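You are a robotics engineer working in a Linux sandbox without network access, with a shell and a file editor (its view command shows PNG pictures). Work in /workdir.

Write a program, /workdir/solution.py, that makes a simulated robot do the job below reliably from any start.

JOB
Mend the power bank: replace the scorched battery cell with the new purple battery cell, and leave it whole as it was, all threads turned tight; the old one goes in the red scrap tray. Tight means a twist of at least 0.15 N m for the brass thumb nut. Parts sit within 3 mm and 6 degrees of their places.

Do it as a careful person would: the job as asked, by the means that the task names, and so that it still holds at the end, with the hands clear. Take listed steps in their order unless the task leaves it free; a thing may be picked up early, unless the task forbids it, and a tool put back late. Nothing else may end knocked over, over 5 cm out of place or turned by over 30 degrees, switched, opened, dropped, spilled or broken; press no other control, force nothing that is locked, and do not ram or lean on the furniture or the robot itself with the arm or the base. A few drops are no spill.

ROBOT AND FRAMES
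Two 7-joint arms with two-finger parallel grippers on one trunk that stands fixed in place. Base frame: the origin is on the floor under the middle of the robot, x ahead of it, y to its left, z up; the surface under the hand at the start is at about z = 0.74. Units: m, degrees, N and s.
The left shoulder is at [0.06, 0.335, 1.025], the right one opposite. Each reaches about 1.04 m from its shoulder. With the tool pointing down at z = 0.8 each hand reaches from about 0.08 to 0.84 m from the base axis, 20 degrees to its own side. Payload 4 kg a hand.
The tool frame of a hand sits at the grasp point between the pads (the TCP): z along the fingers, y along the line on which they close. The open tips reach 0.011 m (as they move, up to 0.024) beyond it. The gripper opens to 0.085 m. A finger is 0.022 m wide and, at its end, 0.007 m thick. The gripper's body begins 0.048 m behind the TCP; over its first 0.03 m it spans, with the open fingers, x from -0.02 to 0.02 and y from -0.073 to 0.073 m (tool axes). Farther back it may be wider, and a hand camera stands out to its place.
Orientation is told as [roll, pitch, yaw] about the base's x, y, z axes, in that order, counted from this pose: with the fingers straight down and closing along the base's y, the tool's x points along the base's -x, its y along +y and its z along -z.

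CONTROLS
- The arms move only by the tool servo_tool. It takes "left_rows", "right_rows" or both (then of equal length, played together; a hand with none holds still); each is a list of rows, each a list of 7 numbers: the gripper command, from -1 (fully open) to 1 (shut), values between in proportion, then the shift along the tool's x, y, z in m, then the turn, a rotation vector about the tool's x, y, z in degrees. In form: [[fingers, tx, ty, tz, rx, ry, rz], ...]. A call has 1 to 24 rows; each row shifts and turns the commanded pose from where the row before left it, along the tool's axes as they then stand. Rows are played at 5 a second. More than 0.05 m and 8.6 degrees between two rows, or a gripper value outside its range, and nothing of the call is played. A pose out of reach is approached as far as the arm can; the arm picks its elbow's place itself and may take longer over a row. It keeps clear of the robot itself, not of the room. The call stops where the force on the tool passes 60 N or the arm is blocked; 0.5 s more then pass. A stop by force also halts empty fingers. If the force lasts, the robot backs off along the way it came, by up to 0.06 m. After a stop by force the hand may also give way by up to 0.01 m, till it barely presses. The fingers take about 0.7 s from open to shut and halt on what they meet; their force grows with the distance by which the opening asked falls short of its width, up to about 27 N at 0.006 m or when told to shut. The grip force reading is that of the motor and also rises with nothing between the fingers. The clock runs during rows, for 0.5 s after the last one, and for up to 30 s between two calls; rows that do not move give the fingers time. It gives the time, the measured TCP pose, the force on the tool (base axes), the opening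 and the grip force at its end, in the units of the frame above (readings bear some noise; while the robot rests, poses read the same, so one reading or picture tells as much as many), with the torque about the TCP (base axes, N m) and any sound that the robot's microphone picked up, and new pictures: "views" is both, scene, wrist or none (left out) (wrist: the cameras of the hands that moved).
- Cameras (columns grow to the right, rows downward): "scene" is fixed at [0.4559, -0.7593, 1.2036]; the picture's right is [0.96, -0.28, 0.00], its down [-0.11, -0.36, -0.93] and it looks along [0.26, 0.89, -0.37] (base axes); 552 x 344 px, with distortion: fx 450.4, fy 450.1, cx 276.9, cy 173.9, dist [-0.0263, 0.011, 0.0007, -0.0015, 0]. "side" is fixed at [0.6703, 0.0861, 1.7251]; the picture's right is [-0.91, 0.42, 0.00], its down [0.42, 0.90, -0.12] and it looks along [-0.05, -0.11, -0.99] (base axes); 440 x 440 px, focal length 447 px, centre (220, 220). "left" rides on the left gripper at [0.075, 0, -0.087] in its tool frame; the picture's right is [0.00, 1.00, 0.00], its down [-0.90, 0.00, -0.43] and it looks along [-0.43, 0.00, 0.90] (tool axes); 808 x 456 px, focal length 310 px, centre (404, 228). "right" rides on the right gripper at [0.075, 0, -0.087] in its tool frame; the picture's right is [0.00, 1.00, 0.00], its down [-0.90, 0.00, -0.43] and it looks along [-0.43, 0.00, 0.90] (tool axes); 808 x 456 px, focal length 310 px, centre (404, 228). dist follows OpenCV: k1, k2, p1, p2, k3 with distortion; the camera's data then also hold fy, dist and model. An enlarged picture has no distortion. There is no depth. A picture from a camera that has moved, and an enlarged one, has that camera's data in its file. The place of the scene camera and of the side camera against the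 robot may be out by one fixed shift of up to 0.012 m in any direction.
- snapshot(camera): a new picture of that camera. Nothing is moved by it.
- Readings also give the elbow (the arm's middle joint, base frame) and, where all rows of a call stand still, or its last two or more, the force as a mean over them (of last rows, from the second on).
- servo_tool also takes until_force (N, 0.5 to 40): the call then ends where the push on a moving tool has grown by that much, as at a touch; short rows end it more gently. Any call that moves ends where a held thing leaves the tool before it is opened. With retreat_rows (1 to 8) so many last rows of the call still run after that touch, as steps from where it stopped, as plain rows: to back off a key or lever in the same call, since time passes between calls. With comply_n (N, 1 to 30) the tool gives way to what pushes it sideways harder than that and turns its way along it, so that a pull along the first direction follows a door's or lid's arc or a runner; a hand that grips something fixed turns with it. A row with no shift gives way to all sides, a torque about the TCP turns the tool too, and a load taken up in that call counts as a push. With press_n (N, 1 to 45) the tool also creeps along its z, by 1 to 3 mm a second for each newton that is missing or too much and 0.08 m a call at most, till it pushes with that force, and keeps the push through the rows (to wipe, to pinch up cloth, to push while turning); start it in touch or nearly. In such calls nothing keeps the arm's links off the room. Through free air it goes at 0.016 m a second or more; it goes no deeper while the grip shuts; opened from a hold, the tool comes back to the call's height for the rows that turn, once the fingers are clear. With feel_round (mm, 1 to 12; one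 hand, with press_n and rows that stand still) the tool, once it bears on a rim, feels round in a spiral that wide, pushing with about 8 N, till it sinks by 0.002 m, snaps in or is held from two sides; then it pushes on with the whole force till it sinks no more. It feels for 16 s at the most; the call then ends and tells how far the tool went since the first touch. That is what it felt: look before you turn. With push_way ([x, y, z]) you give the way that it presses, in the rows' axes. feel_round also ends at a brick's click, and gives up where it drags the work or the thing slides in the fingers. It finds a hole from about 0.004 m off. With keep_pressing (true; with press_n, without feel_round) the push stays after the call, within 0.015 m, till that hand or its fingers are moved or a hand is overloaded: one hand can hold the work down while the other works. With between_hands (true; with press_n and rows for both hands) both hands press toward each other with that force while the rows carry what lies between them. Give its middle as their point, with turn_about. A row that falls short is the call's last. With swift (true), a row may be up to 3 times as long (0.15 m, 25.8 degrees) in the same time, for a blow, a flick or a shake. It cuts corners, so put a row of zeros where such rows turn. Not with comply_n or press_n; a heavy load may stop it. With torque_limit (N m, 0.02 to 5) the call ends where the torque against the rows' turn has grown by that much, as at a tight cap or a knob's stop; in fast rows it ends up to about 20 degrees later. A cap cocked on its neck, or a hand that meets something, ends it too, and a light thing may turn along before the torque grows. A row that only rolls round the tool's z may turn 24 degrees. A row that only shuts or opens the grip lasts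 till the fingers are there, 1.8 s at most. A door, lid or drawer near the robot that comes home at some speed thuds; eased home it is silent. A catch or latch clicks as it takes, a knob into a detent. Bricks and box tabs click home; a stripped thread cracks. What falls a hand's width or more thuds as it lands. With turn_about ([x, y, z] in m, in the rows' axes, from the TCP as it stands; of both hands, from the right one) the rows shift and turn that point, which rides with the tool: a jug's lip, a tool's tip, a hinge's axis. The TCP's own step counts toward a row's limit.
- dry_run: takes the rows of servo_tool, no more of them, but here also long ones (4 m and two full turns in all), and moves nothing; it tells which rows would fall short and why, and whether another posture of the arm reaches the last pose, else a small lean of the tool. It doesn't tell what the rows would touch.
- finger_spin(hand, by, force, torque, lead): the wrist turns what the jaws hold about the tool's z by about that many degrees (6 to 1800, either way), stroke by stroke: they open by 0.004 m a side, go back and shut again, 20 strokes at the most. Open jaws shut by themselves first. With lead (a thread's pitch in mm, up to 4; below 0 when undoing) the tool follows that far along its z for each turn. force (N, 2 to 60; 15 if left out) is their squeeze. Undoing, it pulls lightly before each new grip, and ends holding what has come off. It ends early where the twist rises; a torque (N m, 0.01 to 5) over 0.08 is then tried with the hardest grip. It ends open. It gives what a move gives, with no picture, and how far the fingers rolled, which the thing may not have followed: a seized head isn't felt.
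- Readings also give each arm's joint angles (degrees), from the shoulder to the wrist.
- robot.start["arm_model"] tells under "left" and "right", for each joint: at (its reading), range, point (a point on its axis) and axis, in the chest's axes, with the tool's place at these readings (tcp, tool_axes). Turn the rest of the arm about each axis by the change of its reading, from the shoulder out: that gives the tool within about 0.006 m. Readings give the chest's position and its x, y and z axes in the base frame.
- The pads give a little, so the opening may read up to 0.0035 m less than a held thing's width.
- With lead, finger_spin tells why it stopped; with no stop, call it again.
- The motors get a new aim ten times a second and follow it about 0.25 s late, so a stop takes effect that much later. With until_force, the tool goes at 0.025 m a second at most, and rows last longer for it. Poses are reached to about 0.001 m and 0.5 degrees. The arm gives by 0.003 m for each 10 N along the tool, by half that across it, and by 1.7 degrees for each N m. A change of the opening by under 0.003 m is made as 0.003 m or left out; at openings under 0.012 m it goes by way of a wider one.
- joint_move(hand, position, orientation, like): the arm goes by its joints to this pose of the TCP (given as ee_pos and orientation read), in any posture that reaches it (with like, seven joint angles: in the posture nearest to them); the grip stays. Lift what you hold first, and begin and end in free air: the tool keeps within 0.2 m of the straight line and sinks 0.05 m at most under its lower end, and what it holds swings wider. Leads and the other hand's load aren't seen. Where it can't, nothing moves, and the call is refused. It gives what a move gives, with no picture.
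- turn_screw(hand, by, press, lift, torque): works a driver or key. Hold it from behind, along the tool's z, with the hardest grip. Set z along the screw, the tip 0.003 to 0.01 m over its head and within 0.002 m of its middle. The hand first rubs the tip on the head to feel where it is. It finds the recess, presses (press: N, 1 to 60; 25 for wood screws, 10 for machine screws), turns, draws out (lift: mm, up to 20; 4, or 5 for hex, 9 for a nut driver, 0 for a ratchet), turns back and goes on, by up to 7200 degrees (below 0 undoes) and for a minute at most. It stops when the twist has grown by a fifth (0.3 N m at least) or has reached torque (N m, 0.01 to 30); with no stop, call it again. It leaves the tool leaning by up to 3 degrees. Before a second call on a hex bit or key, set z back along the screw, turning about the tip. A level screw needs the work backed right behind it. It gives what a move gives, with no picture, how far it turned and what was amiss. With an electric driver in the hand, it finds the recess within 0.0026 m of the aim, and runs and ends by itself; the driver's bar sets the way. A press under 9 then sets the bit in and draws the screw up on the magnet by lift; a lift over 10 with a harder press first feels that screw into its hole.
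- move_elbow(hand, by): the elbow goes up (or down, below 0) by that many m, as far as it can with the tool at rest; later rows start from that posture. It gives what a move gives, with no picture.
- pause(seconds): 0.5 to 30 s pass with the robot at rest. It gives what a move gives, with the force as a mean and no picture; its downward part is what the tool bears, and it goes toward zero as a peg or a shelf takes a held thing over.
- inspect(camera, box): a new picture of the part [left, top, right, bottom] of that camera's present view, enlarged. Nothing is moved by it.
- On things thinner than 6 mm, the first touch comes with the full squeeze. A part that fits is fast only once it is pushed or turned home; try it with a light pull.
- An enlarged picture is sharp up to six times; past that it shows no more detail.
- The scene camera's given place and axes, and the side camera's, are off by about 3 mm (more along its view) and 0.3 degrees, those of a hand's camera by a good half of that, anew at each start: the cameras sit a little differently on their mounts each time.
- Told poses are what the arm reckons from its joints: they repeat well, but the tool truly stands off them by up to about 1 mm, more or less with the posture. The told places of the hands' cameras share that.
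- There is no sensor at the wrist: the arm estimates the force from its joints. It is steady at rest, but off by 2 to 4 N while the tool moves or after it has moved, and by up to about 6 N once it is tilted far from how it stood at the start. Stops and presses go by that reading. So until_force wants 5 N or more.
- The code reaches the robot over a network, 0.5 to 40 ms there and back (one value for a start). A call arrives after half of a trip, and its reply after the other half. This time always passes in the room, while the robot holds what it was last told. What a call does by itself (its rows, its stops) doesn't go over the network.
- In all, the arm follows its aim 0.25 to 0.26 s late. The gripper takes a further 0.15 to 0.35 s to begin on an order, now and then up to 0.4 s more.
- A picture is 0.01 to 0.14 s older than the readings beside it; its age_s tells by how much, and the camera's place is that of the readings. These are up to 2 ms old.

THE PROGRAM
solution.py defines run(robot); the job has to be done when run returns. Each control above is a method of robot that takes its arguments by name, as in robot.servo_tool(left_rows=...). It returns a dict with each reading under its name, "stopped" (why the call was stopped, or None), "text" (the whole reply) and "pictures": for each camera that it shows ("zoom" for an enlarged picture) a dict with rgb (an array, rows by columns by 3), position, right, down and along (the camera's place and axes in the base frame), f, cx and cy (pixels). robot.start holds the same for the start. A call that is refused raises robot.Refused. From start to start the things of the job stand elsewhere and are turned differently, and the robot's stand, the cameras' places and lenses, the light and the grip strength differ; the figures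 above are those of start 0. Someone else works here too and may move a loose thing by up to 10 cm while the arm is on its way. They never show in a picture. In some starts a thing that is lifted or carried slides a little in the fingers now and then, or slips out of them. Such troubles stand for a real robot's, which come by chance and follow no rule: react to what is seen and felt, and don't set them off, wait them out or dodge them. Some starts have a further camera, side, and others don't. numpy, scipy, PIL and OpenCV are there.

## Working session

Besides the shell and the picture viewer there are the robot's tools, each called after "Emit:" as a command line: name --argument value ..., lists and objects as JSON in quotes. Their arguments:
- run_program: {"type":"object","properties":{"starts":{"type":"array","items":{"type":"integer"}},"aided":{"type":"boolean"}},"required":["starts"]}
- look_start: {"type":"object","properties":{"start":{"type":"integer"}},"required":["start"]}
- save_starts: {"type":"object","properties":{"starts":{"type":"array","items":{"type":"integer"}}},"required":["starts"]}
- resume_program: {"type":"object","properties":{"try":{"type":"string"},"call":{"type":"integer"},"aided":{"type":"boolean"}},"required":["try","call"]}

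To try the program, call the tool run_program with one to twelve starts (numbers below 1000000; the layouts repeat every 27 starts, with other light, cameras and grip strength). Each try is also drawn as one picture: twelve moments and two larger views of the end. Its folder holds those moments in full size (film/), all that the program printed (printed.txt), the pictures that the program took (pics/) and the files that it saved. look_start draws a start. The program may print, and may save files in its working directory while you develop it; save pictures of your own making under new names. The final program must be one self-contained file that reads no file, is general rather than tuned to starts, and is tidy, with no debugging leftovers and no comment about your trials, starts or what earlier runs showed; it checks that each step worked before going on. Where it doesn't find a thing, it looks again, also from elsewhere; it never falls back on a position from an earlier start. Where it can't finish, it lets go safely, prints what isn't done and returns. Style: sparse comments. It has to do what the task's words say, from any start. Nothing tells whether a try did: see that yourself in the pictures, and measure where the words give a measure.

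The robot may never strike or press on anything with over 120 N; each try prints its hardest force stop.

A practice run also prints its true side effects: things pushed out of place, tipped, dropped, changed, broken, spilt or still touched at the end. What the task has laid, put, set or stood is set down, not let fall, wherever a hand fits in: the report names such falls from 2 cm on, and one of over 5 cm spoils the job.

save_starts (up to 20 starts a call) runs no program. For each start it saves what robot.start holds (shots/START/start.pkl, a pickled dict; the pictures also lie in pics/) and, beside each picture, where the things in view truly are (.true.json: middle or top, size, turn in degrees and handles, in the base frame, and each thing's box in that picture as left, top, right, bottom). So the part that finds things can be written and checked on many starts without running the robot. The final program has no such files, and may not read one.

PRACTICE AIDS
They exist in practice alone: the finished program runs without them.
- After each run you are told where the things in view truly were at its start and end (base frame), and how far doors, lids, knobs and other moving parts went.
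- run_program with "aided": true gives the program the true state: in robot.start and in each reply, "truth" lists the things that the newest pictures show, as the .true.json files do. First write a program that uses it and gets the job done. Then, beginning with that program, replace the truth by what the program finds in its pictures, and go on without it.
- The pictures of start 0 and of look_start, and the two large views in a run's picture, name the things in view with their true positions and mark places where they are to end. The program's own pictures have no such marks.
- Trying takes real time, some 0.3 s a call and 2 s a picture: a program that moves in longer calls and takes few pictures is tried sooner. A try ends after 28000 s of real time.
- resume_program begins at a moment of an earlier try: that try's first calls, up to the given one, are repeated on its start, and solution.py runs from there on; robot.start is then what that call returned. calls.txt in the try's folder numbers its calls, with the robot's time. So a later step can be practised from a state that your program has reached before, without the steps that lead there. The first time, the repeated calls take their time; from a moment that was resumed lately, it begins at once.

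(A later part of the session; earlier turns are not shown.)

```bash
cd /workdir && ls src old | head -80 && cat build.sh && wc -l src/*.py && cat src/e_hand.py
```

```text
old:
solution_029.py
src1
src_018
src_025
src_027
src_029
src_039
src_040
src_042
src_ctx7
src_ctx8

src:
a_geom.py
b_shape.py
c_parts.py
d_view.py
e_hand.py
f_things.py
g_bench.py
h_handling.py
i_rescue.py
j_job.py
z_debug.py
#!/bin/bash
# build.sh [dev [extra.py]]
cd /workdir; cat src/[a-y]_*.py > solution.py
if [ "$1" = dev ]; then cat src/z_debug.py $2 >> solution.py; fi
python -c "import ast;ast.parse(open('solution.py').read())" && wc -l solution.py
   110 src/a_geom.py
   150 src/b_shape.py
   216 src/c_parts.py
   244 src/d_view.py
   206 src/e_hand.py
   146 src/f_things.py
   297 src/g_bench.py
   202 src/h_handling.py
   226 src/i_rescue.py
   349 src/j_job.py
    97 src/z_debug.py
  2243 total


# ---------------------------------------------------------------- hands

ARM_LENGTH, HAND_LENGTH = 0.73, 0.3095
WORKING_YAWS = (62, 298)  # the wrist's roll ends near a yaw of 0, so the hands turn by way of 180
WIDE_OPEN = 85


def tool_pose(position, yaw, lean=(0, 0, 0)):
    return pose(position, Rotation.from_rotvec(lean).as_matrix()) @ turn(Z, yaw) @ DOWN


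def attitude(T):
    """A tool's yaw (0 to 360) and its lean (a rotation vector)."""
    lean = unit(np.cross(-Z, T[:3, 2]) + 1e-8 * T[:3, 1]) * np.arccos(np.clip(-T[2, 2], -1, 1))
    return yaw_of(Rotation.from_rotvec(-lean).as_matrix() @ T[:3, :3]) % 360, lean


def tips_on(T, yaw, lean, gap):
    """The tool pose that sets the lowest edge of the fingertips on a point."""
    edge = np.sign(lean) * (7 + 4 * np.sin(np.radians(abs(lean))))
    return T @ turn(Z, yaw) @ DOWN @ turn(Y, lean) @ shift(x=edge, z=-tip_reach(gap))


class Hand:
    def __init__(self, robot, name):
        self.robot, self.name, self.side = robot, name, 1 if name == "left" else -1
        self.shoulder = np.array([0.06, 0.335 * self.side, 1.025])
        self.easy_yaw = 180 - 20 * self.side
        self.load = self.grip = self.held = self.other = None
        self.bracing = False
        self.read(robot.start)
        self.aim, self.opening = self.pose, WIDE_OPEN
        picture = robot.start["pictures"][name]
        axes = Rotation.from_matrix(np.array([picture[k] for k in ("right", "down", "along")]).T).as_matrix()
        self.mount = inv(self.pose) @ pose(picture["position"], axes)

    def read(self, reply):
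        axes = Rotation.from_euler("xyz", reply[self.name + "_orientation"], degrees=True).as_matrix()
        self.pose = pose(reply[self.name + "_ee_pos"], axes) @ DOWN
        self.gap = reply[self.name + "_finger_gap"] / MM
        self.torque = reply[self.name + "_wrist_torque"][2]
        self.roll = reply[self.name + "_joint angles"][6]
        self.elbow = reply[self.name + "_elbow"]
        self.stopped = reply["stopped"]
        if self.load:
            if self.gap < self.grip.width - 4 or "left the tool" in (self.stopped or ""):
                lost, self.load = self.load, None
                self.aim, lost.astray = self.pose, True
                raise Setback(f"the {lost.name} slipped from the fingers")
            self.load.pose = self.pose @ self.held

    def call(self, control, **arguments):
        try:
            reply = getattr(self.robot, control)(**arguments)
        except self.robot.Refused as refusal:
            self.aim = self.pose
            raise Setback(f"{control} was refused: {refusal}") from None
        self.read(reply)
        if self.stopped or "out of reach" in reply["text"] or control in ("joint_move", "finger_spin"):
            self.aim = self.pose
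        return reply

    def stretch(self, T, offsets=0):
        """How far the wrist is from the shoulder."""
        return np.linalg.norm(T[:3, 3] + offsets - HAND_LENGTH * T[:3, 2] - self.shoulder, axis=-1)

    def can_work_at(self, T, offsets=0):
        within_reach = self.stretch(raised(T, 55), offsets) < ARM_LENGTH
        return within_reach & (WORKING_YAWS[0] < attitude(T)[0] < WORKING_YAWS[1])

    def yaw(self):
        """The tool's yaw, counted on past 0 and 360 as the wrist has rolled."""
        by_roll = self.easy_yaw - self.side * self.roll
        return by_roll + wrap(attitude(self.aim)[0] - by_roll)

    def way(self, start, end, fractions):
        (yaw0, lean0), (yaw1, lean1) = attitude(start), attitude(end)
        if abs(wrap(yaw1 - yaw0)) < 5:
            yaw0 = yaw1 + wrap(yaw0 - yaw1)
        elif start is self.aim:
            yaw0 = self.yaw()
        return [tool_pose((start + s * (end - start))[:3, 3], yaw0 + s * (yaw1 - yaw0), lean0 + s * (lean1 - lean0))
                for s in fractions]

    def play(self, poses, **options):
        """Go through poses. Returns whether the arm ran to the end."""
        for i in range(0, len(poses), 24):
            rows = []
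            for T in poses[i:i + 24]:
                step, self.aim = untwist(inv(self.aim) @ T), T
                rows.append([float(v) for v in (1 - 2 * self.opening / WIDE_OPEN, *step[:3], *np.degrees(step[3:]))])
            self.call("servo_tool", **{self.name + "_rows": rows}, **options)
            if self.stopped:
                return False
        return True

    def move(self, *waypoints, stride=None):
        poses, start, stride = [], self.aim, stride or (28 if self.load else 45)
        for end in waypoints:
            fine = self.way(start, end, np.linspace(0, 1, 9))
            turned = sum(np.degrees(np.linalg.norm(untwist(inv(a) @ b)[3:])) for a, b in zip(fine, fine[1:]))
            n = int(np.ceil(max(distance(start, end) / stride, turned / 8)))
            steps = np.r_[0.4, np.ones(n), 0.3]
            if distance(start, end) > 0.2 or turned > 0.1:
                poses += self.way(start, end, np.cumsum(steps) / steps.sum())
                start = end
        for i, (_, stage) in enumerate(itertools.groupby(poses, self.sideways_stage)):
            if i and self.side * (self.elbow[1] - self.shoulder[1]) > 0.08:
                self.call("move_elbow", hand=self.name, by=0.1)
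            if not self.play(list(stage)):
                raise Setback(f"the {self.name} arm was stopped: {self.stopped}")

    def sideways_stage(self, T):
        """A hand that leans far sideways swings the elbow out toward the wall, so it does so in stages."""
        return max(1, np.degrees(np.arcsin(-0.999 * self.side * T[1, 2])) // 15)

    def rise(self, mm, stride=None):
        self.move(raised(self.aim, mm), stride=stride)

    def settle(self, target, degrees=0.4):
        """Move to a pose and work off the steady part of what the readings say is left."""
        self.move(target)
        if distance(self.pose, target) > 3:
            self.play([target] * 5)
        for gain in (0.8, 0.5, 0.35):
            error = np.clip(untwist(inv(self.pose) @ target), -spread(8, 3), spread(8, 3))
            error[3:] *= np.degrees(np.abs(error[3:])) > (0.4, 0.4, degrees)
            if np.linalg.norm(error[:2]) < 0.4 * MM and not error[3:].any():
                break
            self.play([self.aim @ twist(gain * error)] * 2)
            self.aim = target
        if distance(self.pose, target) > 4:
            raise Setback(f"the {self.name} hand does not reach its place")

    def feel(self, target, force=6):
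        """Creep straight toward a pose. Returns whether something was touched on the way."""
        length = distance(self.aim, target)
        left = np.r_[np.arange(length - 5, 10, -5), np.arange(min(length - 1, 10), 0, -2), 0]
        touched = not self.play(self.way(self.aim, target, 1 - left / max(length, 1e-6)), until_force=force)
        if distance(self.pose, self.aim) > 3:
            self.aim = self.pose
        return touched

    def lower(self, target, force=6):
        """Go down till the hand bears on something. Returns how far (mm) it stays above the target."""
        self.feel(raised(target, -2 - 0.6 * force), force)
        return height_over(self.pose, target)

    def feel_in(self, target):
        """Let a held part that bears on a rim feel its way in. Returns how far (mm) it stays above the target."""
        self.play([self.aim] * 2, press_n=8, feel_round=3)
        self.aim = self.pose
        return height_over(self.pose, target)

    def open(self, opening):
        self.load = None
        if opening != self.opening:
            self.opening = opening
            self.play([self.aim])

    def shut(self):
        self.opening = 0
        self.play([self.aim])

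    def take(self, part, grip):
        self.load, self.grip, self.held = part, grip, inv(grip.tool)
        part.seated = False

    def twirl(self, degrees, pitch=0):
        """Turn about the tool's axis, clockwise from above, following a thread."""
        angles = np.linspace(0, degrees, int(np.ceil(abs(degrees) / 16)) + 1)[1:]
        if not self.play([self.aim @ shift(z=pitch * a / 360) @ turn(Z, a) for a in angles]):
            raise Setback(f"the {self.name} hand was stopped in a turn: {self.stopped}")

    def body(self):
        things = [(finger_shape(round(self.gap)), self.pose)]
        return things + ([(self.load.shape, self.load.pose)] if self.load else [])

    def look(self, point=None, size=None):
        """A picture from the hand's camera, enlarged round a point so that size (mm) fits in."""
        if point is None:
            picture = self.robot.snapshot(camera=self.name)["pictures"][self.name]
        else:
            wide = self.robot.start["pictures"][self.name]
            q = apply(inv(self.pose @ self.mount), point)
            frame = np.array(wide["rgb"].shape[1::-1])
            half = frame / 2 * np.clip(wide["f"] * size * MM / q[2] / frame[1], 0.18, 1)
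            centre = np.clip(q[:2] / q[2] * wide["f"] + (wide["cx"], wide["cy"]), half, frame - half)
            box = [int(round(v)) for v in (*(centre - half), *(centre + half))]
            picture = self.robot.inspect(camera=self.name, box=box)["pictures"]["zoom"]
        return View(picture, self.pose @ self.mount, self.body()[:1] + self.other.body())

    def calibrate(self):
        """Correct the camera's place on the hand by where it sees the open fingertips."""
        self.open(WIDE_OPEN)
        view = self.look(apply(self.pose, -8 * MM * X), 80)
        view.camera, view.blockers = self.mount, []
        shape = fingertip_shape(self.gap)
        fits = [fit(shape, pose(self.mount[:3, 2] * depth * MM), [view], 5, 0, spread(4, 0.15))
                for depth in np.arange(-6, 7, 1.5)]
        T, score = max(fits, key=lambda result: result[1])
        if score > 0.8:
            self.mount = inv(T) @ self.mount
        return score > 0.8
```

```bash
cd /workdir && cat src/j_job.py src/i_rescue.py
```

```text
# ---------------------------------------------------------------- the job

STROKE = 300
ON_CLIPS = 7


class Job(Rescue):
    def get_ready(self):
        for hand in self.hands:
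            self.straighten(hand)
        for hand in self.hands:
            for x, y in ((0.7, 0.2), (0.75, 0.1), (0.65, 0.3), (0.75, 0.35)):
                self.travel(hand, tool_pose((x, y * hand.side, 1.0), 180, np.radians(-25) * Y))
                if hand.calibrate():
                    break
        for thing in (self.mat, self.bank, self.tray, self.new_cell):
            self.find(thing)
        self.find(self.cradle, needed=False)

    def review(self):
        """See where everything is now."""
        self.last_survey = None
        things = [t for t in (self.bank, self.tray, self.cradle, *self.parts) if t.pose is not None and not t.seated]
        fallen = [t for t in things if t in self.parts
                  and (t.astray or tilt_of(t.pose) > FLAT or not self.lies_flat(t))]
        view = self.survey(self.mat.pose[:3, 3])[1]
        missing = [t for t in things if t not in fallen and self.sight(t, [view]) is None]
        for part in fallen:
            self.retrieve(part)
        for thing in missing:
            if self.sight(thing, [view]) is None:
                self.find(thing, needed=thing is not self.cradle)
        self.spots, self.blocked = {}, []

    def put_in_order(self):
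        for _ in range(9):
            self.review()
            awry = [part for part in self.parts if not self.lies_flat(part)]
            if not awry:
                return
            if not any(self.set_right(part) for part in awry):
                break
        raise Failed(f"the {awry[0].name} cannot be laid straight")

    def recover(self):
        for hand in self.hands:
            if not hand.load:
                self.let_go(hand)
        for hand in self.hands:
            if hand.load:
                self.put_away(hand)
        if self.new_cell.pose is not None:
            self.put_in_order()

    # ------------------------------------------------------------ nuts

    def hold_nut(self, nut):
        """One hand steadies the bank by its cover, the other grips the nut."""
        worker = self.worker_for(nut)
        self.close_on(self.cover, [Grip(0.1 * abs(lean + 5), worker.other,
                                        self.cover.tool(180 - 90 * worker.side, lean, along=-85 * worker.side),
                                        self.cover.width, self.cover.opening) for lean in (0, -5, -10)])
        worker.other.bracing = True
        return self.close_on(nut, nut.grips([worker]))

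    def regrip(self, hand, nut, stroke):
        """Take the nut anew, with the wrist wound back for a stroke of twice that many degrees."""
        hand.open(nut.opening)
        hand.twirl(hand.yaw() - hand.easy_yaw - stroke)
        hand.shut()

    def run_nut(self, hand, nut, turns):
        """Turn the nut along the free part of its thread in long strokes, clockwise above 0."""
        way, left = np.sign(turns), 360 * abs(turns)
        while left > 1:
            stroke = min(left, STROKE / 2 + way * (hand.yaw() - hand.easy_yaw))
            hand.twirl(way * stroke, PITCH)
            left -= stroke
            self.regrip(hand, nut, way * (STROKE / 2 if way > 0 else min(STROKE / 2, left)))

    def tighten(self, hand, nut):
        """Turn in small steps till the nut is tight. Returns whether it is.

        The twist reading is rough, so the main sign is that the fingers ride over the nut's ribs, at 0.2 N m or more.
        """
        twists, ribs = [], 0
        for _ in range(4):
            gaps = []
            for _ in range(STROKE // 8):
                hand.twirl(8, PITCH)
                twists.append(hand.torque)
                if hand.gap > min(gaps, default=hand.gap) + 0.55:
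                    ribs, gaps = ribs + 1, []
                gaps.append(hand.gap)
                if ribs == 3 or np.mean(twists[-4:]) > np.mean(twists[:8]) + 0.42:
                    return True
            self.regrip(hand, nut, STROKE / 2)
        return False

    def spin_off(self, hand, nut):
        """Undo the last of the thread. Returns whether the hand is left holding the loose nut."""
        for _ in range(2):
            hand.call("finger_spin", hand=hand.name, by=-720, force=30, lead=-PITCH)
            if abs(hand.gap - nut.width) < 4:
                hand.opening = 0
                return True
            hand.opening = round(hand.gap)
        return False

    def nut_height(self, nut):
        """How high (mm) a nut stands over the cover, felt with the shut fingertips."""
        hand = self.worker_for(nut)
        tool = tips_on(self.bank.pose @ shift(y=nut.seat[1, 3] / MM, z=NUT_Z + NUT_HEIGHT), hand.yaw(), 0, 0)
        if not hand.other.bracing:
            self.travel(hand, raised(tool, 20))
        hand.move(raised(tool, 20))
        hand.shut()
        height = hand.lower(tool)
        hand.rise(20)
        hand.open(nut.opening)
        return height

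    def unscrew(self, nut):
        if not nut.seated:
            return self.take_off(nut)
        if not self.spots:
            self.plan_places()
        thread = THREAD_LENGTH - (0 if nut.untouched else self.nut_height(nut))
        grip = self.hold_nut(nut)
        hand, nut.untouched, nut.binds = grip.hand, False, False
        self.run_nut(hand, nut, min(0, (0.8 if thread > 1 else -0.9) - thread / PITCH))
        if thread > 1 and not self.spin_off(hand, nut) or hand.feel(raised(hand.aim, 14), 12):
            raise Setback("the nut does not come off")
        hand.take(nut, grip)
        self.let_go(hand.other)
        self.park(hand)

    def screw_on(self, nut):
        def seat(height):
            nut.seat = shift(y=nut.seat[1, 3] / MM, z=NUT_Z + height) @ turn(Z, yaw_of(inv(self.bank.pose) @ nut.pose))
            return self.bank.pose @ nut.seat

        if nut.seated and nut.binds:
            self.unscrew(nut)
        if nut.seated:
            height, margin = self.nut_height(nut), 1.3
            nut.pose = seat(height)
        else:
            height, margin = THREAD_LENGTH, 0.55
            self.leave_seated(self.bring_home(nut, lambda: seat(height))[0])
        hand = self.hold_nut(nut).hand
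        self.run_nut(hand, nut, max(0, height / PITCH - margin))
        tight = self.tighten(hand, nut)
        hand.open(nut.opening)
        nut.pose = seat(0)
        nut.binds = abs(self.nut_height(nut)) > 1.8 or not tight
        self.let_go(hand)
        self.let_go(hand.other)
        if nut.binds:
            raise Setback("the nut does not draw down tight")

    # ------------------------------------------------------------ cover, board and retainer

    def take_off(self, part):
        if part.seated and not self.spots:
            self.plan_places()
        skin = apply(inv(self.bank.pose) @ part.pose, part.shape.skin())
        if part.seated or self.bank.outline().gap_to(skin).min() < 12 * MM:
            grips = part.grips(self.hands)
            if part in self.spots:
                grips = [g for g in grips if g.hand.can_work_at(self.spots[part][0] @ g.tool)] or grips
            was_seated = part.seated
            hand = self.pick(part, grips)
            if was_seated:
                hand.rise(part.travel + 2, stride=5)
            self.park(hand)

    def put_on(self, part):
        if not part.seated:
            hand = self.bring_home(part)[0]
            self.leave_seated(hand)
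            self.check_seat(part, hand)

    # ------------------------------------------------------------ cells

    def find_scorched_cell(self):
        hand, view = self.survey(self.bank.pose[:3, 3], 0.2)
        self.expect(self.bank, [view])
        wrapper = np.array([(x, y, CELL_Z + 7) for x in (-4, -2, 2, 4) for y in range(-18, 19, 3)]) * MM
        purple = [view.share("purple", apply(self.bank.pose @ shift(y=slot), wrapper)) for slot in SLOTS]
        if sorted(purple)[1] < 2 * min(purple) + 0.2:
            raise Setback("no cell stands out as scorched")
        slot = SLOTS[np.argmin(purple)]
        self.filled = tuple(s for s in SLOTS if s != slot)
        self.bank.shape = base_shape(self.filled)
        marks = [np.array([(MARK_X, slot + k * MARK_Y + y, MARK_Z) for y in (-1.5, 0, 1.5)]) * MM for k in (-1, 1)]
        red = [view.share("red", apply(self.bank.pose, mark)) for mark in marks]
        self.old_cell.seat = shift(y=slot, z=CELL_Z)
        self.new_cell.seat = self.old_cell.seat @ turn(Z, 180 * (red[1] > red[0] + 0.5)) @ shift(y=0.1)
        self.old_cell.seated = True
        self.place_bank(self.bank.pose)

    def press_bank(self, hand):
        """Hold the bank down by its rim, with the fingers astride the cell next to the scorched one."""
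        def tool():
            rim = self.bank.pose @ shift(y=self.old_cell.seat[1, 3] / MM + 55 * hand.side, z=PLATE_Z)
            return tips_on(rim, 180 - 90 * hand.side, 42, 29)

        hand.open(29)
        self.travel(hand, raised(tool(), HOVER))
        self.expect(self.bank, [hand.look()])
        hand.settle(raised(tool(), 22))
        if hand.lower(tool()) > 4:
            raise Setback("the fingers do not get down to the bank's rim")
        hand.rise(-9, stride=2)
        hand.bracing = True

    def in_slot(self, cell):
        """Whether the clips may have hold of a cell."""
        T = inv(self.bank.pose @ cell.seat) @ cell.pose
        return (np.abs(T[:3, 3]) < (0.005, 0.012, 0.014)).all() and abs(T[1, 1]) > 0.93

    def pull_cell(self, cell):
        hand = self.right if cell.seat[1, 3] < -0.01 else self.left
        self.retire(hand)
        self.press_bank(hand.other)
        yaw = 180 + 90 * hand.side * np.sign((inv(self.bank.pose) @ cell.pose)[1, 1])
        self.pick(cell, [Grip(0.1 * abs(lean), hand, cell.tool(yaw, lean), cell.width, cell.opening)
                         for lean in (-6, -12, -18)])
        try:
            hand.rise(cell.travel + 3, stride=2.5)
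        except Setback:
            hand.open(cell.opening)
            cell.astray = True
            raise
        self.let_go(hand.other)
        self.retire(hand.other)
        return hand

    def place_in_tray(self, grip):
        """The best pose for the scorched cell in the tray, or None."""
        cell, best = self.old_cell, (0, None)
        for y, yaw, roll in itertools.product((0, -10, 10, -18, 18), range(0, 360, 15), (0, -7, 7, -14, 14)):
            T = self.tray.pose @ shift(y=y, z=4 + cell.rest_z) @ turn(Z, yaw) @ turn(Y, roll)
            tool = T @ grip.tool
            if grip.hand.can_work_at(tool):
                points = np.vstack([apply(T, cell.shape.skin()), apply(tool, hand_points(grip.opening))])
                gap = self.room(points, cell)
                merit = min(gap, 8) - 0.1 * abs(roll) - 0.02 * abs(y) - 0.004 * abs(attitude(tool)[0] - 180)
                best = max(best, (merit, T), key=lambda b: b[0])
        return best[1]

    def scrap_cell(self):
        cell = self.old_cell
        if cell.seated or (np.abs((inv(self.tray.pose) @ cell.pose)[:3, 3]) > (0.03, 0.05, 0.02)).any():
            self.carry_to_tray(cell)
        self.parts.remove(cell)

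    def carry_to_tray(self, cell):
        grips = [g for g in cell.grips(self.hands, (0, -12, 12)) if self.place_in_tray(g) is not None]
        if self.in_slot(cell):
            hand = self.pull_cell(cell)
        else:
            hand = self.pick(cell, grips if self.choose_grip(cell, grips)[0] > 0 else cell.awkward_grips(self.hands))
        T = self.place_in_tray(hand.grip._replace(tool=inv(hand.held)))
        if T is None:
            self.park(hand, grips)
            raise Setback("the scorched cell needs another grip to reach the tray")
        self.travel(hand, raised(T @ inv(hand.held), 45))
        self.expect(self.tray, [hand.look()])
        T = self.place_in_tray(hand.grip._replace(tool=inv(hand.held)))
        if T is None:
            raise Setback("the tray is out of reach")
        self.set_down(hand, T)

    def press_cell(self, hand, tool):
        """Press the cell into its clips with the shut fingertips. Returns whether it is felt to be down."""
        yaw, lean = attitude(tool)[0] - yaw_of(self.bank.pose), np.degrees(np.arcsin(tool[2, 0]))
        top = tips_on(self.bank.pose @ shift(y=self.new_cell.seat[1, 3] / MM, z=CELL_Z + CELL_RADIUS), yaw, lean, 0)
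        hand.move(raised(top, 20))
        hand.shut()
        down = any(hand.lower(top, force) < 2.2 for force in (25, 40))
        hand.rise(HOVER - 10)
        hand.open(self.new_cell.opening)
        return down

    def load_cell(self):
        cell = self.new_cell
        if not cell.seated:
            if self.in_slot(cell):
                self.park(self.pull_cell(cell))
            elif self.on_bank(cell.pose):
                self.park(self.pick(cell, cell.awkward_grips(self.hands)))
            hand, tool = self.bring_home(cell, resting=ON_CLIPS)
            hand.lower(tool, 14)
            self.leave_seated(hand)
            self.check_seat(cell, hand, self.press_cell(hand, tool))

    # ------------------------------------------------------------ the whole

    def steps(self):
        inner = [self.cover, self.board, self.retainer]
        return [("look round", self.get_ready),
                *[("take a nut off", functools.partial(self.unscrew, nut)) for nut in self.nuts],
                *[(f"take the {p.name} off", functools.partial(self.take_off, p)) for p in inner],
                ("find the scorched cell", self.find_scorched_cell),
                ("put the scorched cell in the tray", self.scrap_cell),
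                ("put the new cell in", self.load_cell),
                *[(f"put the {p.name} back", functools.partial(self.put_on, p)) for p in inner[::-1]],
                *[("screw a nut on tight", functools.partial(self.screw_on, nut)) for nut in self.nuts]]

    def attempt(self, step):
        for tried in range(8):
            try:
                if tried:
                    self.recover()
                return step()
            except Setback as setback:
                print("Setback:", setback)
        raise Failed("too many setbacks")

    def stand_back(self):
        """Put down what is held and take the hands away."""
        for hand in sorted(self.hands, key=lambda h: h.load is not None):
            try:
                if hand.load:
                    self.put_away(hand)
            except (Setback, Failed):
                hand.feel(raised(hand.aim, -250))
            self.let_go(hand)
            self.retire(hand)


def run(robot):
    job = Job(robot)
    steps = job.steps()
    try:
        while steps:
            job.attempt(steps[0][1])
            steps.pop(0)
        print("Done: the new cell is in, the bank is shut tight and the scorched cell lies in the tray.")
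    except Exception as reason:
        print(f"Stopped: {reason}. Not done:", "; ".join(name for name, _ in steps))
    try:
        job.stand_back()
    except Setback as setback:
        print("The hands may not be clear:", setback)


# ---------------------------------------------------------------- parts that have fallen

STEEPEST = 62  # degrees that a hand may lean close to the bench
FLAT = 6
TIGHTEST = -12  # the least merit of a grip that is still tried
SIDE_VIEWS = np.array([(-80, 0, 0), (50, 110, 0), (50, -110, 0)]) * MM


def lean_of(tool):
    return 180 - tilt_of(tool)


def lowest(T, points):
    return apply(T, points)[:, 2].min()


def underside(tool, opening):
    """The height of a hand's lowest point, with a margin for its body."""
    points = hand_points(opening)
    return (apply(tool, points)[:, 2] - 6 * MM * (points[:, 2] < -30 * MM)).min()


class Rescue(Handling):
    def rough_poses(self, part, view, taken):
        """The best match near the last known place for each way of lying, on the mat and on the bank."""
        shape, poses = part.whole, []
        for lie, height in itertools.product(part.lies, (MAT_Z, MAT_Z + 0.03)):
            lie = lie @ pose(-shape.middle())
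            T = level(*part.pose[:2, 3], height - lowest(lie, shape.skin()), yaw_of(part.pose))
            poses.append(search(shape, T, view, 140, 90, 3 if part in self.nuts else 4, taken=taken, lie=lie))
        return poses

    def judge(self, part, T, views):
        """A rough pose made fine, with its score and its rank.

        An underside fits wherever the top does, so more edges in sight rank higher, and overlap ranks lower.
        """
        T, score = climb(part.whole, T, views)
        points = apply(T, np.vstack([part.whole.skin(), part.whole.middle()]))
        score -= 0.02 * max(0, -1.5 - min(self.room(points, part), (points[:, 2].min() - TABLE_Z) / MM))
        return T, score, score + 0.2 * np.log(1 + sum(len(view.edges(part.whole, T)[0]) for view in views))

    def locate(self, part):
        """Find a part near its last known place, however it lies. Returns whether it was found."""
        shape, taken, part.astray = part.whole, self.look_alikes(part), True
        known = [(t.shape, t.pose) for t in self.obstacles()]
        for aside in (0, *SIDE_VIEWS[1:]):
            views = [self.survey(part.pose[:3, 3] + aside)[1].behind(known)]
            poses = self.rough_poses(part, views[0], taken)
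            point = apply(max(poses, key=lambda T: agreement(shape, T[None], views[0], 3)[0]), shape.middle())
            for side in SIDE_VIEWS:
                hand = self.nearest_hand(point + side)
                self.travel(hand, self.outlook(hand, point + side, 0.24))
                hand.open(WIDE_OPEN)
                views.append(hand.look(point, 0.7 * part.span + 70).behind(known))
            T, score, _ = max((self.judge(part, T, views) for T in poses), key=lambda result: result[2])
            if score > part.sure + 0.12:
                self.accept(part, part.tidy(T))
                return True
            taken.append(point)
        return False

    def accept(self, part, T):
        """Note a fallen part's pose. One that lies flat is measured more finely, and told end from end."""
        part.pose, part.astray = T, False
        guesses = [self.rested(part, levelled(T)) @ turn(Z, yaw) for yaw in (0, 180) if tilt_of(T) < FLAT]
        if any(self.confirm(part, guess) for guess in guesses) and not self.lies_flat(part):
            part.pose = T

    def retrieve(self, part):
        if not self.locate(part):
            self.find(part)
            self.locate(part)
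            part.astray = False

    def lies_flat(self, part):
        return part.seated or part in self.cells or tilt_of(part.pose) < FLAT and part.pose[2, 3] < MAT_Z + 3 * MM

    def pick(self, part, grips):
        merit = self.choose_grip(part, grips)[0]
        if merit < -3 and not self.on_bank(part.pose) and self.set_right(part, max(merit + 3, TIGHTEST)):
            raise Setback(f"the {part.name} first had to be brought clear")
        return super().pick(part, grips)

    def set_right(self, part, least=TIGHTEST):
        """One move toward having a part lie flat, upright and free. Returns whether there was one to make."""
        merit, grip = self.choose_grip(part, self.fallen_grips(part))
        if merit < 0 and self.make_room(part):
            return True
        if merit < least:
            return False
        hand = grip.hand
        hand.take(part, self.reach_for(part, grip))
        hand.rise(30, stride=6)
        self.lay(self.turn_over(hand) if lean_of(grip.tool) > 135 and part not in self.nuts else hand)
        self.start_afresh()
        return True

    def start_afresh(self):
        for hand in self.hands:
            self.retire(hand)
            self.straighten(hand)

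    def make_room(self, part):
        """Slide the closest thing a little way off from a part. Returns whether one could be moved."""
        def gap(thing, way=np.zeros(3)):
            return thing.outline().gap_to(apply(inv(thing.pose) @ pose(-way) @ part.pose, part.shape.skin())).min() / MM

        if lowest(part.pose, part.shape.skin()) > MAT_Z + 8 * MM:
            return False
        close = [t for t in self.obstacles(part) if not t.seated and t.slides < 2 and gap(t) < 14]
        for thing in sorted(close, key=gap):
            grips = [g._replace(cost=g.cost + distance(thing.pose @ g.tool, part.pose) / 50)
                     for g in thing.grips(self.hands) + self.fallen_grips(thing)]
            merit, grip = self.choose_grip(thing, grips)
            if merit > 0:
                way = max(((thing.pose @ turn(Z, a))[:3, 0] * 18 * MM for a in range(0, 360, 45)),
                          key=lambda way: gap(thing, way))
                self.reach_for(thing, grip)
                thing.slides += thing not in self.parts
                grip.hand.feel(pose(way) @ grip.hand.aim, 20)
                self.note(self.outermost(thing), pose(way) @ self.outermost(thing).pose)
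                self.let_go(grip.hand)
                part.astray, self.obstructed = True, []
                return True
        return False

    def best_lie(self, part, grip):
        """The most upright pose (over a floor at 0) in which a part can be let go from a grip."""
        lean, skin = attitude(grip.tool)[1], part.shape.skin()
        for share in np.linspace(0, 1, 31):
            T = pose(axes=Rotation.from_rotvec(-share * lean).as_matrix())
            floor = underside(T @ grip.tool, grip.opening)
            if lean_of(T @ grip.tool) < STEEPEST and floor > lowest(T, skin) - 6 * MM:
                break
        return pose(-min(floor, lowest(T, skin)) * Z) @ T

    def fallen_grips(self, part):
        """Grips that keep off the bench, however the part lies."""
        grips, floor = [], min(MAT_Z, lowest(part.pose, part.shape.skin())) + 1.2 * MM
        is_nut = part in self.nuts
        slants = [(0, 0)] if is_nut else list(itertools.product(range(-36, 37, 12), (0, -12, 12, -28, 28)))
        for frame, width in part.holds():
            if tilt_of(part.pose @ frame) > STEEPEST + 15 or is_nut and abs((part.pose @ frame)[2, 1]) > 0.27:
                continue
            for (roll, lean), spare in itertools.product(slants, (11, 7)):
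                opening, reach = round(width + spare), tip_reach(width) - width / 2 * np.sin(np.radians(abs(roll)))
                tool = part.pose @ frame @ turn(X, roll) @ DOWN @ turn(Y, lean) @ shift(z=5 - reach)
                up = Z - tool[2, 1] * tool[:3, 1]
                lift = max(0, floor - min(underside(tool, opening), underside(tool, round(width))))
                tool = inv(part.pose) @ pose(up * lift / up[2]) @ tool
                x, _, z = apply(inv(tool), part.pinch_z * MM * Z if is_nut else frame[:3, 3]) / MM
                if lean_of(part.pose @ tool) < STEEPEST and abs(x) < 8 and z < reach - 0.5:
                    grip = Grip(0.15 * abs(roll) + 0.05 * abs(lean) + 0.4 * (11 - spare) + 0.3 * lift / MM
                                + 0.2 * abs(x) + 0.02 * lean_of(part.pose @ tool) + 0.02 * abs(frame[1, 3] / MM),
                                None, tool, width, opening)
                    left = max(0, tilt_of(self.best_lie(part, grip)) - 25) if is_nut else 0
                    grips += [grip._replace(hand=hand, cost=grip.cost + 0.15 * left) for hand in self.hands]
        return grips

    def reach_for(self, thing, grip):
        self.start_afresh()
        grip.hand.open(grip.opening)
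        self.travel(grip.hand, thing.pose @ grip.tool @ shift(z=-HOVER))
        return self.shut_round(thing, grip)

    def shut_round(self, part, grip):
        """Grip a part whose pose is known only roughly."""
        hand, tool = grip.hand, part.pose @ grip.tool
        hand.move(tool @ shift(z=-25))
        self.obstructed.append(tool)
        if hand.feel(tool) and distance(hand.pose, tool) > 4:
            raise Setback(f"something is in the fingers' way at the {part.name}")
        hand.shut()
        if not 0.6 * grip.width - 1 < hand.gap < grip.width + 7:
            raise Setback(f"the fingers missed the {part.name}")
        self.obstructed.pop()
        return grip._replace(width=hand.gap)

    def turn_over(self, giver):
        """Pass a long part to the other hand, which takes it from the opposite side."""
        part, taker = giver.load, giver.other
        meeting = tool_pose((0.59, 0.02 * giver.side, 0.92), 180, np.radians(-90 * giver.side) * X)
        shown = meeting @ giver.held
        opposite = [(frame @ DOWN @ shift(z=5 - tip_reach(width)), width) for frame, width in part.holds()
                    if abs(frame[1, 3] - giver.grip.tool[1, 3]) > 32 * MM]
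        tool, width = max(opposite, key=lambda hold: (shown @ hold[0])[0, 0] - abs(hold[0][1, 3])
                          + giver.side * (shown @ hold[0])[1, 2])
        self.travel(giver, pose((meeting - shown @ tool)[0, 3] / 2 * X) @ meeting)
        grip = Grip(0, taker, tool, width, round(width + 11))
        taker.open(grip.opening + 10)
        taker.move(part.pose @ tool @ shift(z=-80))
        grip = self.shut_round(part, grip)
        giver.open(giver.grip.opening + 10)
        taker.take(part, grip)
        giver.move(giver.aim @ shift(z=-80))
        self.retire(giver)
        taker.move(tool_pose((0.6, 0.05 * taker.side, 0.88), 180))
        return taker

    def lay(self, hand):
        """Let the held part go on a free place, as upright as the hand can hold it."""
        part = hand.load
        lie = self.best_lie(part, hand.grip)
        things, zones = self.surroundings()
        rows = self.places(part, [hand.grip], self.room_map(things), self.room_map(things + zones), lie)
        spots = [self.place_at(part, row, lie) for row in rows[np.argsort(-rows[:, 0])[:3000]]]
        tools = [T @ hand.grip.tool for T in spots
                 if any(h.can_work_at(tool_pose(T[:3, 3] + 0.04 * Z, 180)) for h in self.hands)]
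        tool = next((T for T in tools if self.merit(hand, T, hand.grip.opening, part) > 0), None)
        if tool is None:
            raise Setback(f"there is no room for the {part.name}")
        self.travel(hand, at_least(raised(tool, 15), self.passing_height(hand, tool, tool)))
        hand.lower(tool)
        hand.open(hand.grip.opening)
        part.astray = True
        hand.move(pose(-0.035 * hand.aim[:3, 2] * (1, 1, 0)) @ raised(hand.aim, 2), stride=8)
        hand.rise(HOVER)

    def put_away(self, hand):
        if tilt_of(self.best_lie(hand.load, hand.grip)) > FLAT:
            self.lay(hand)
        else:
            self.park(hand)
```

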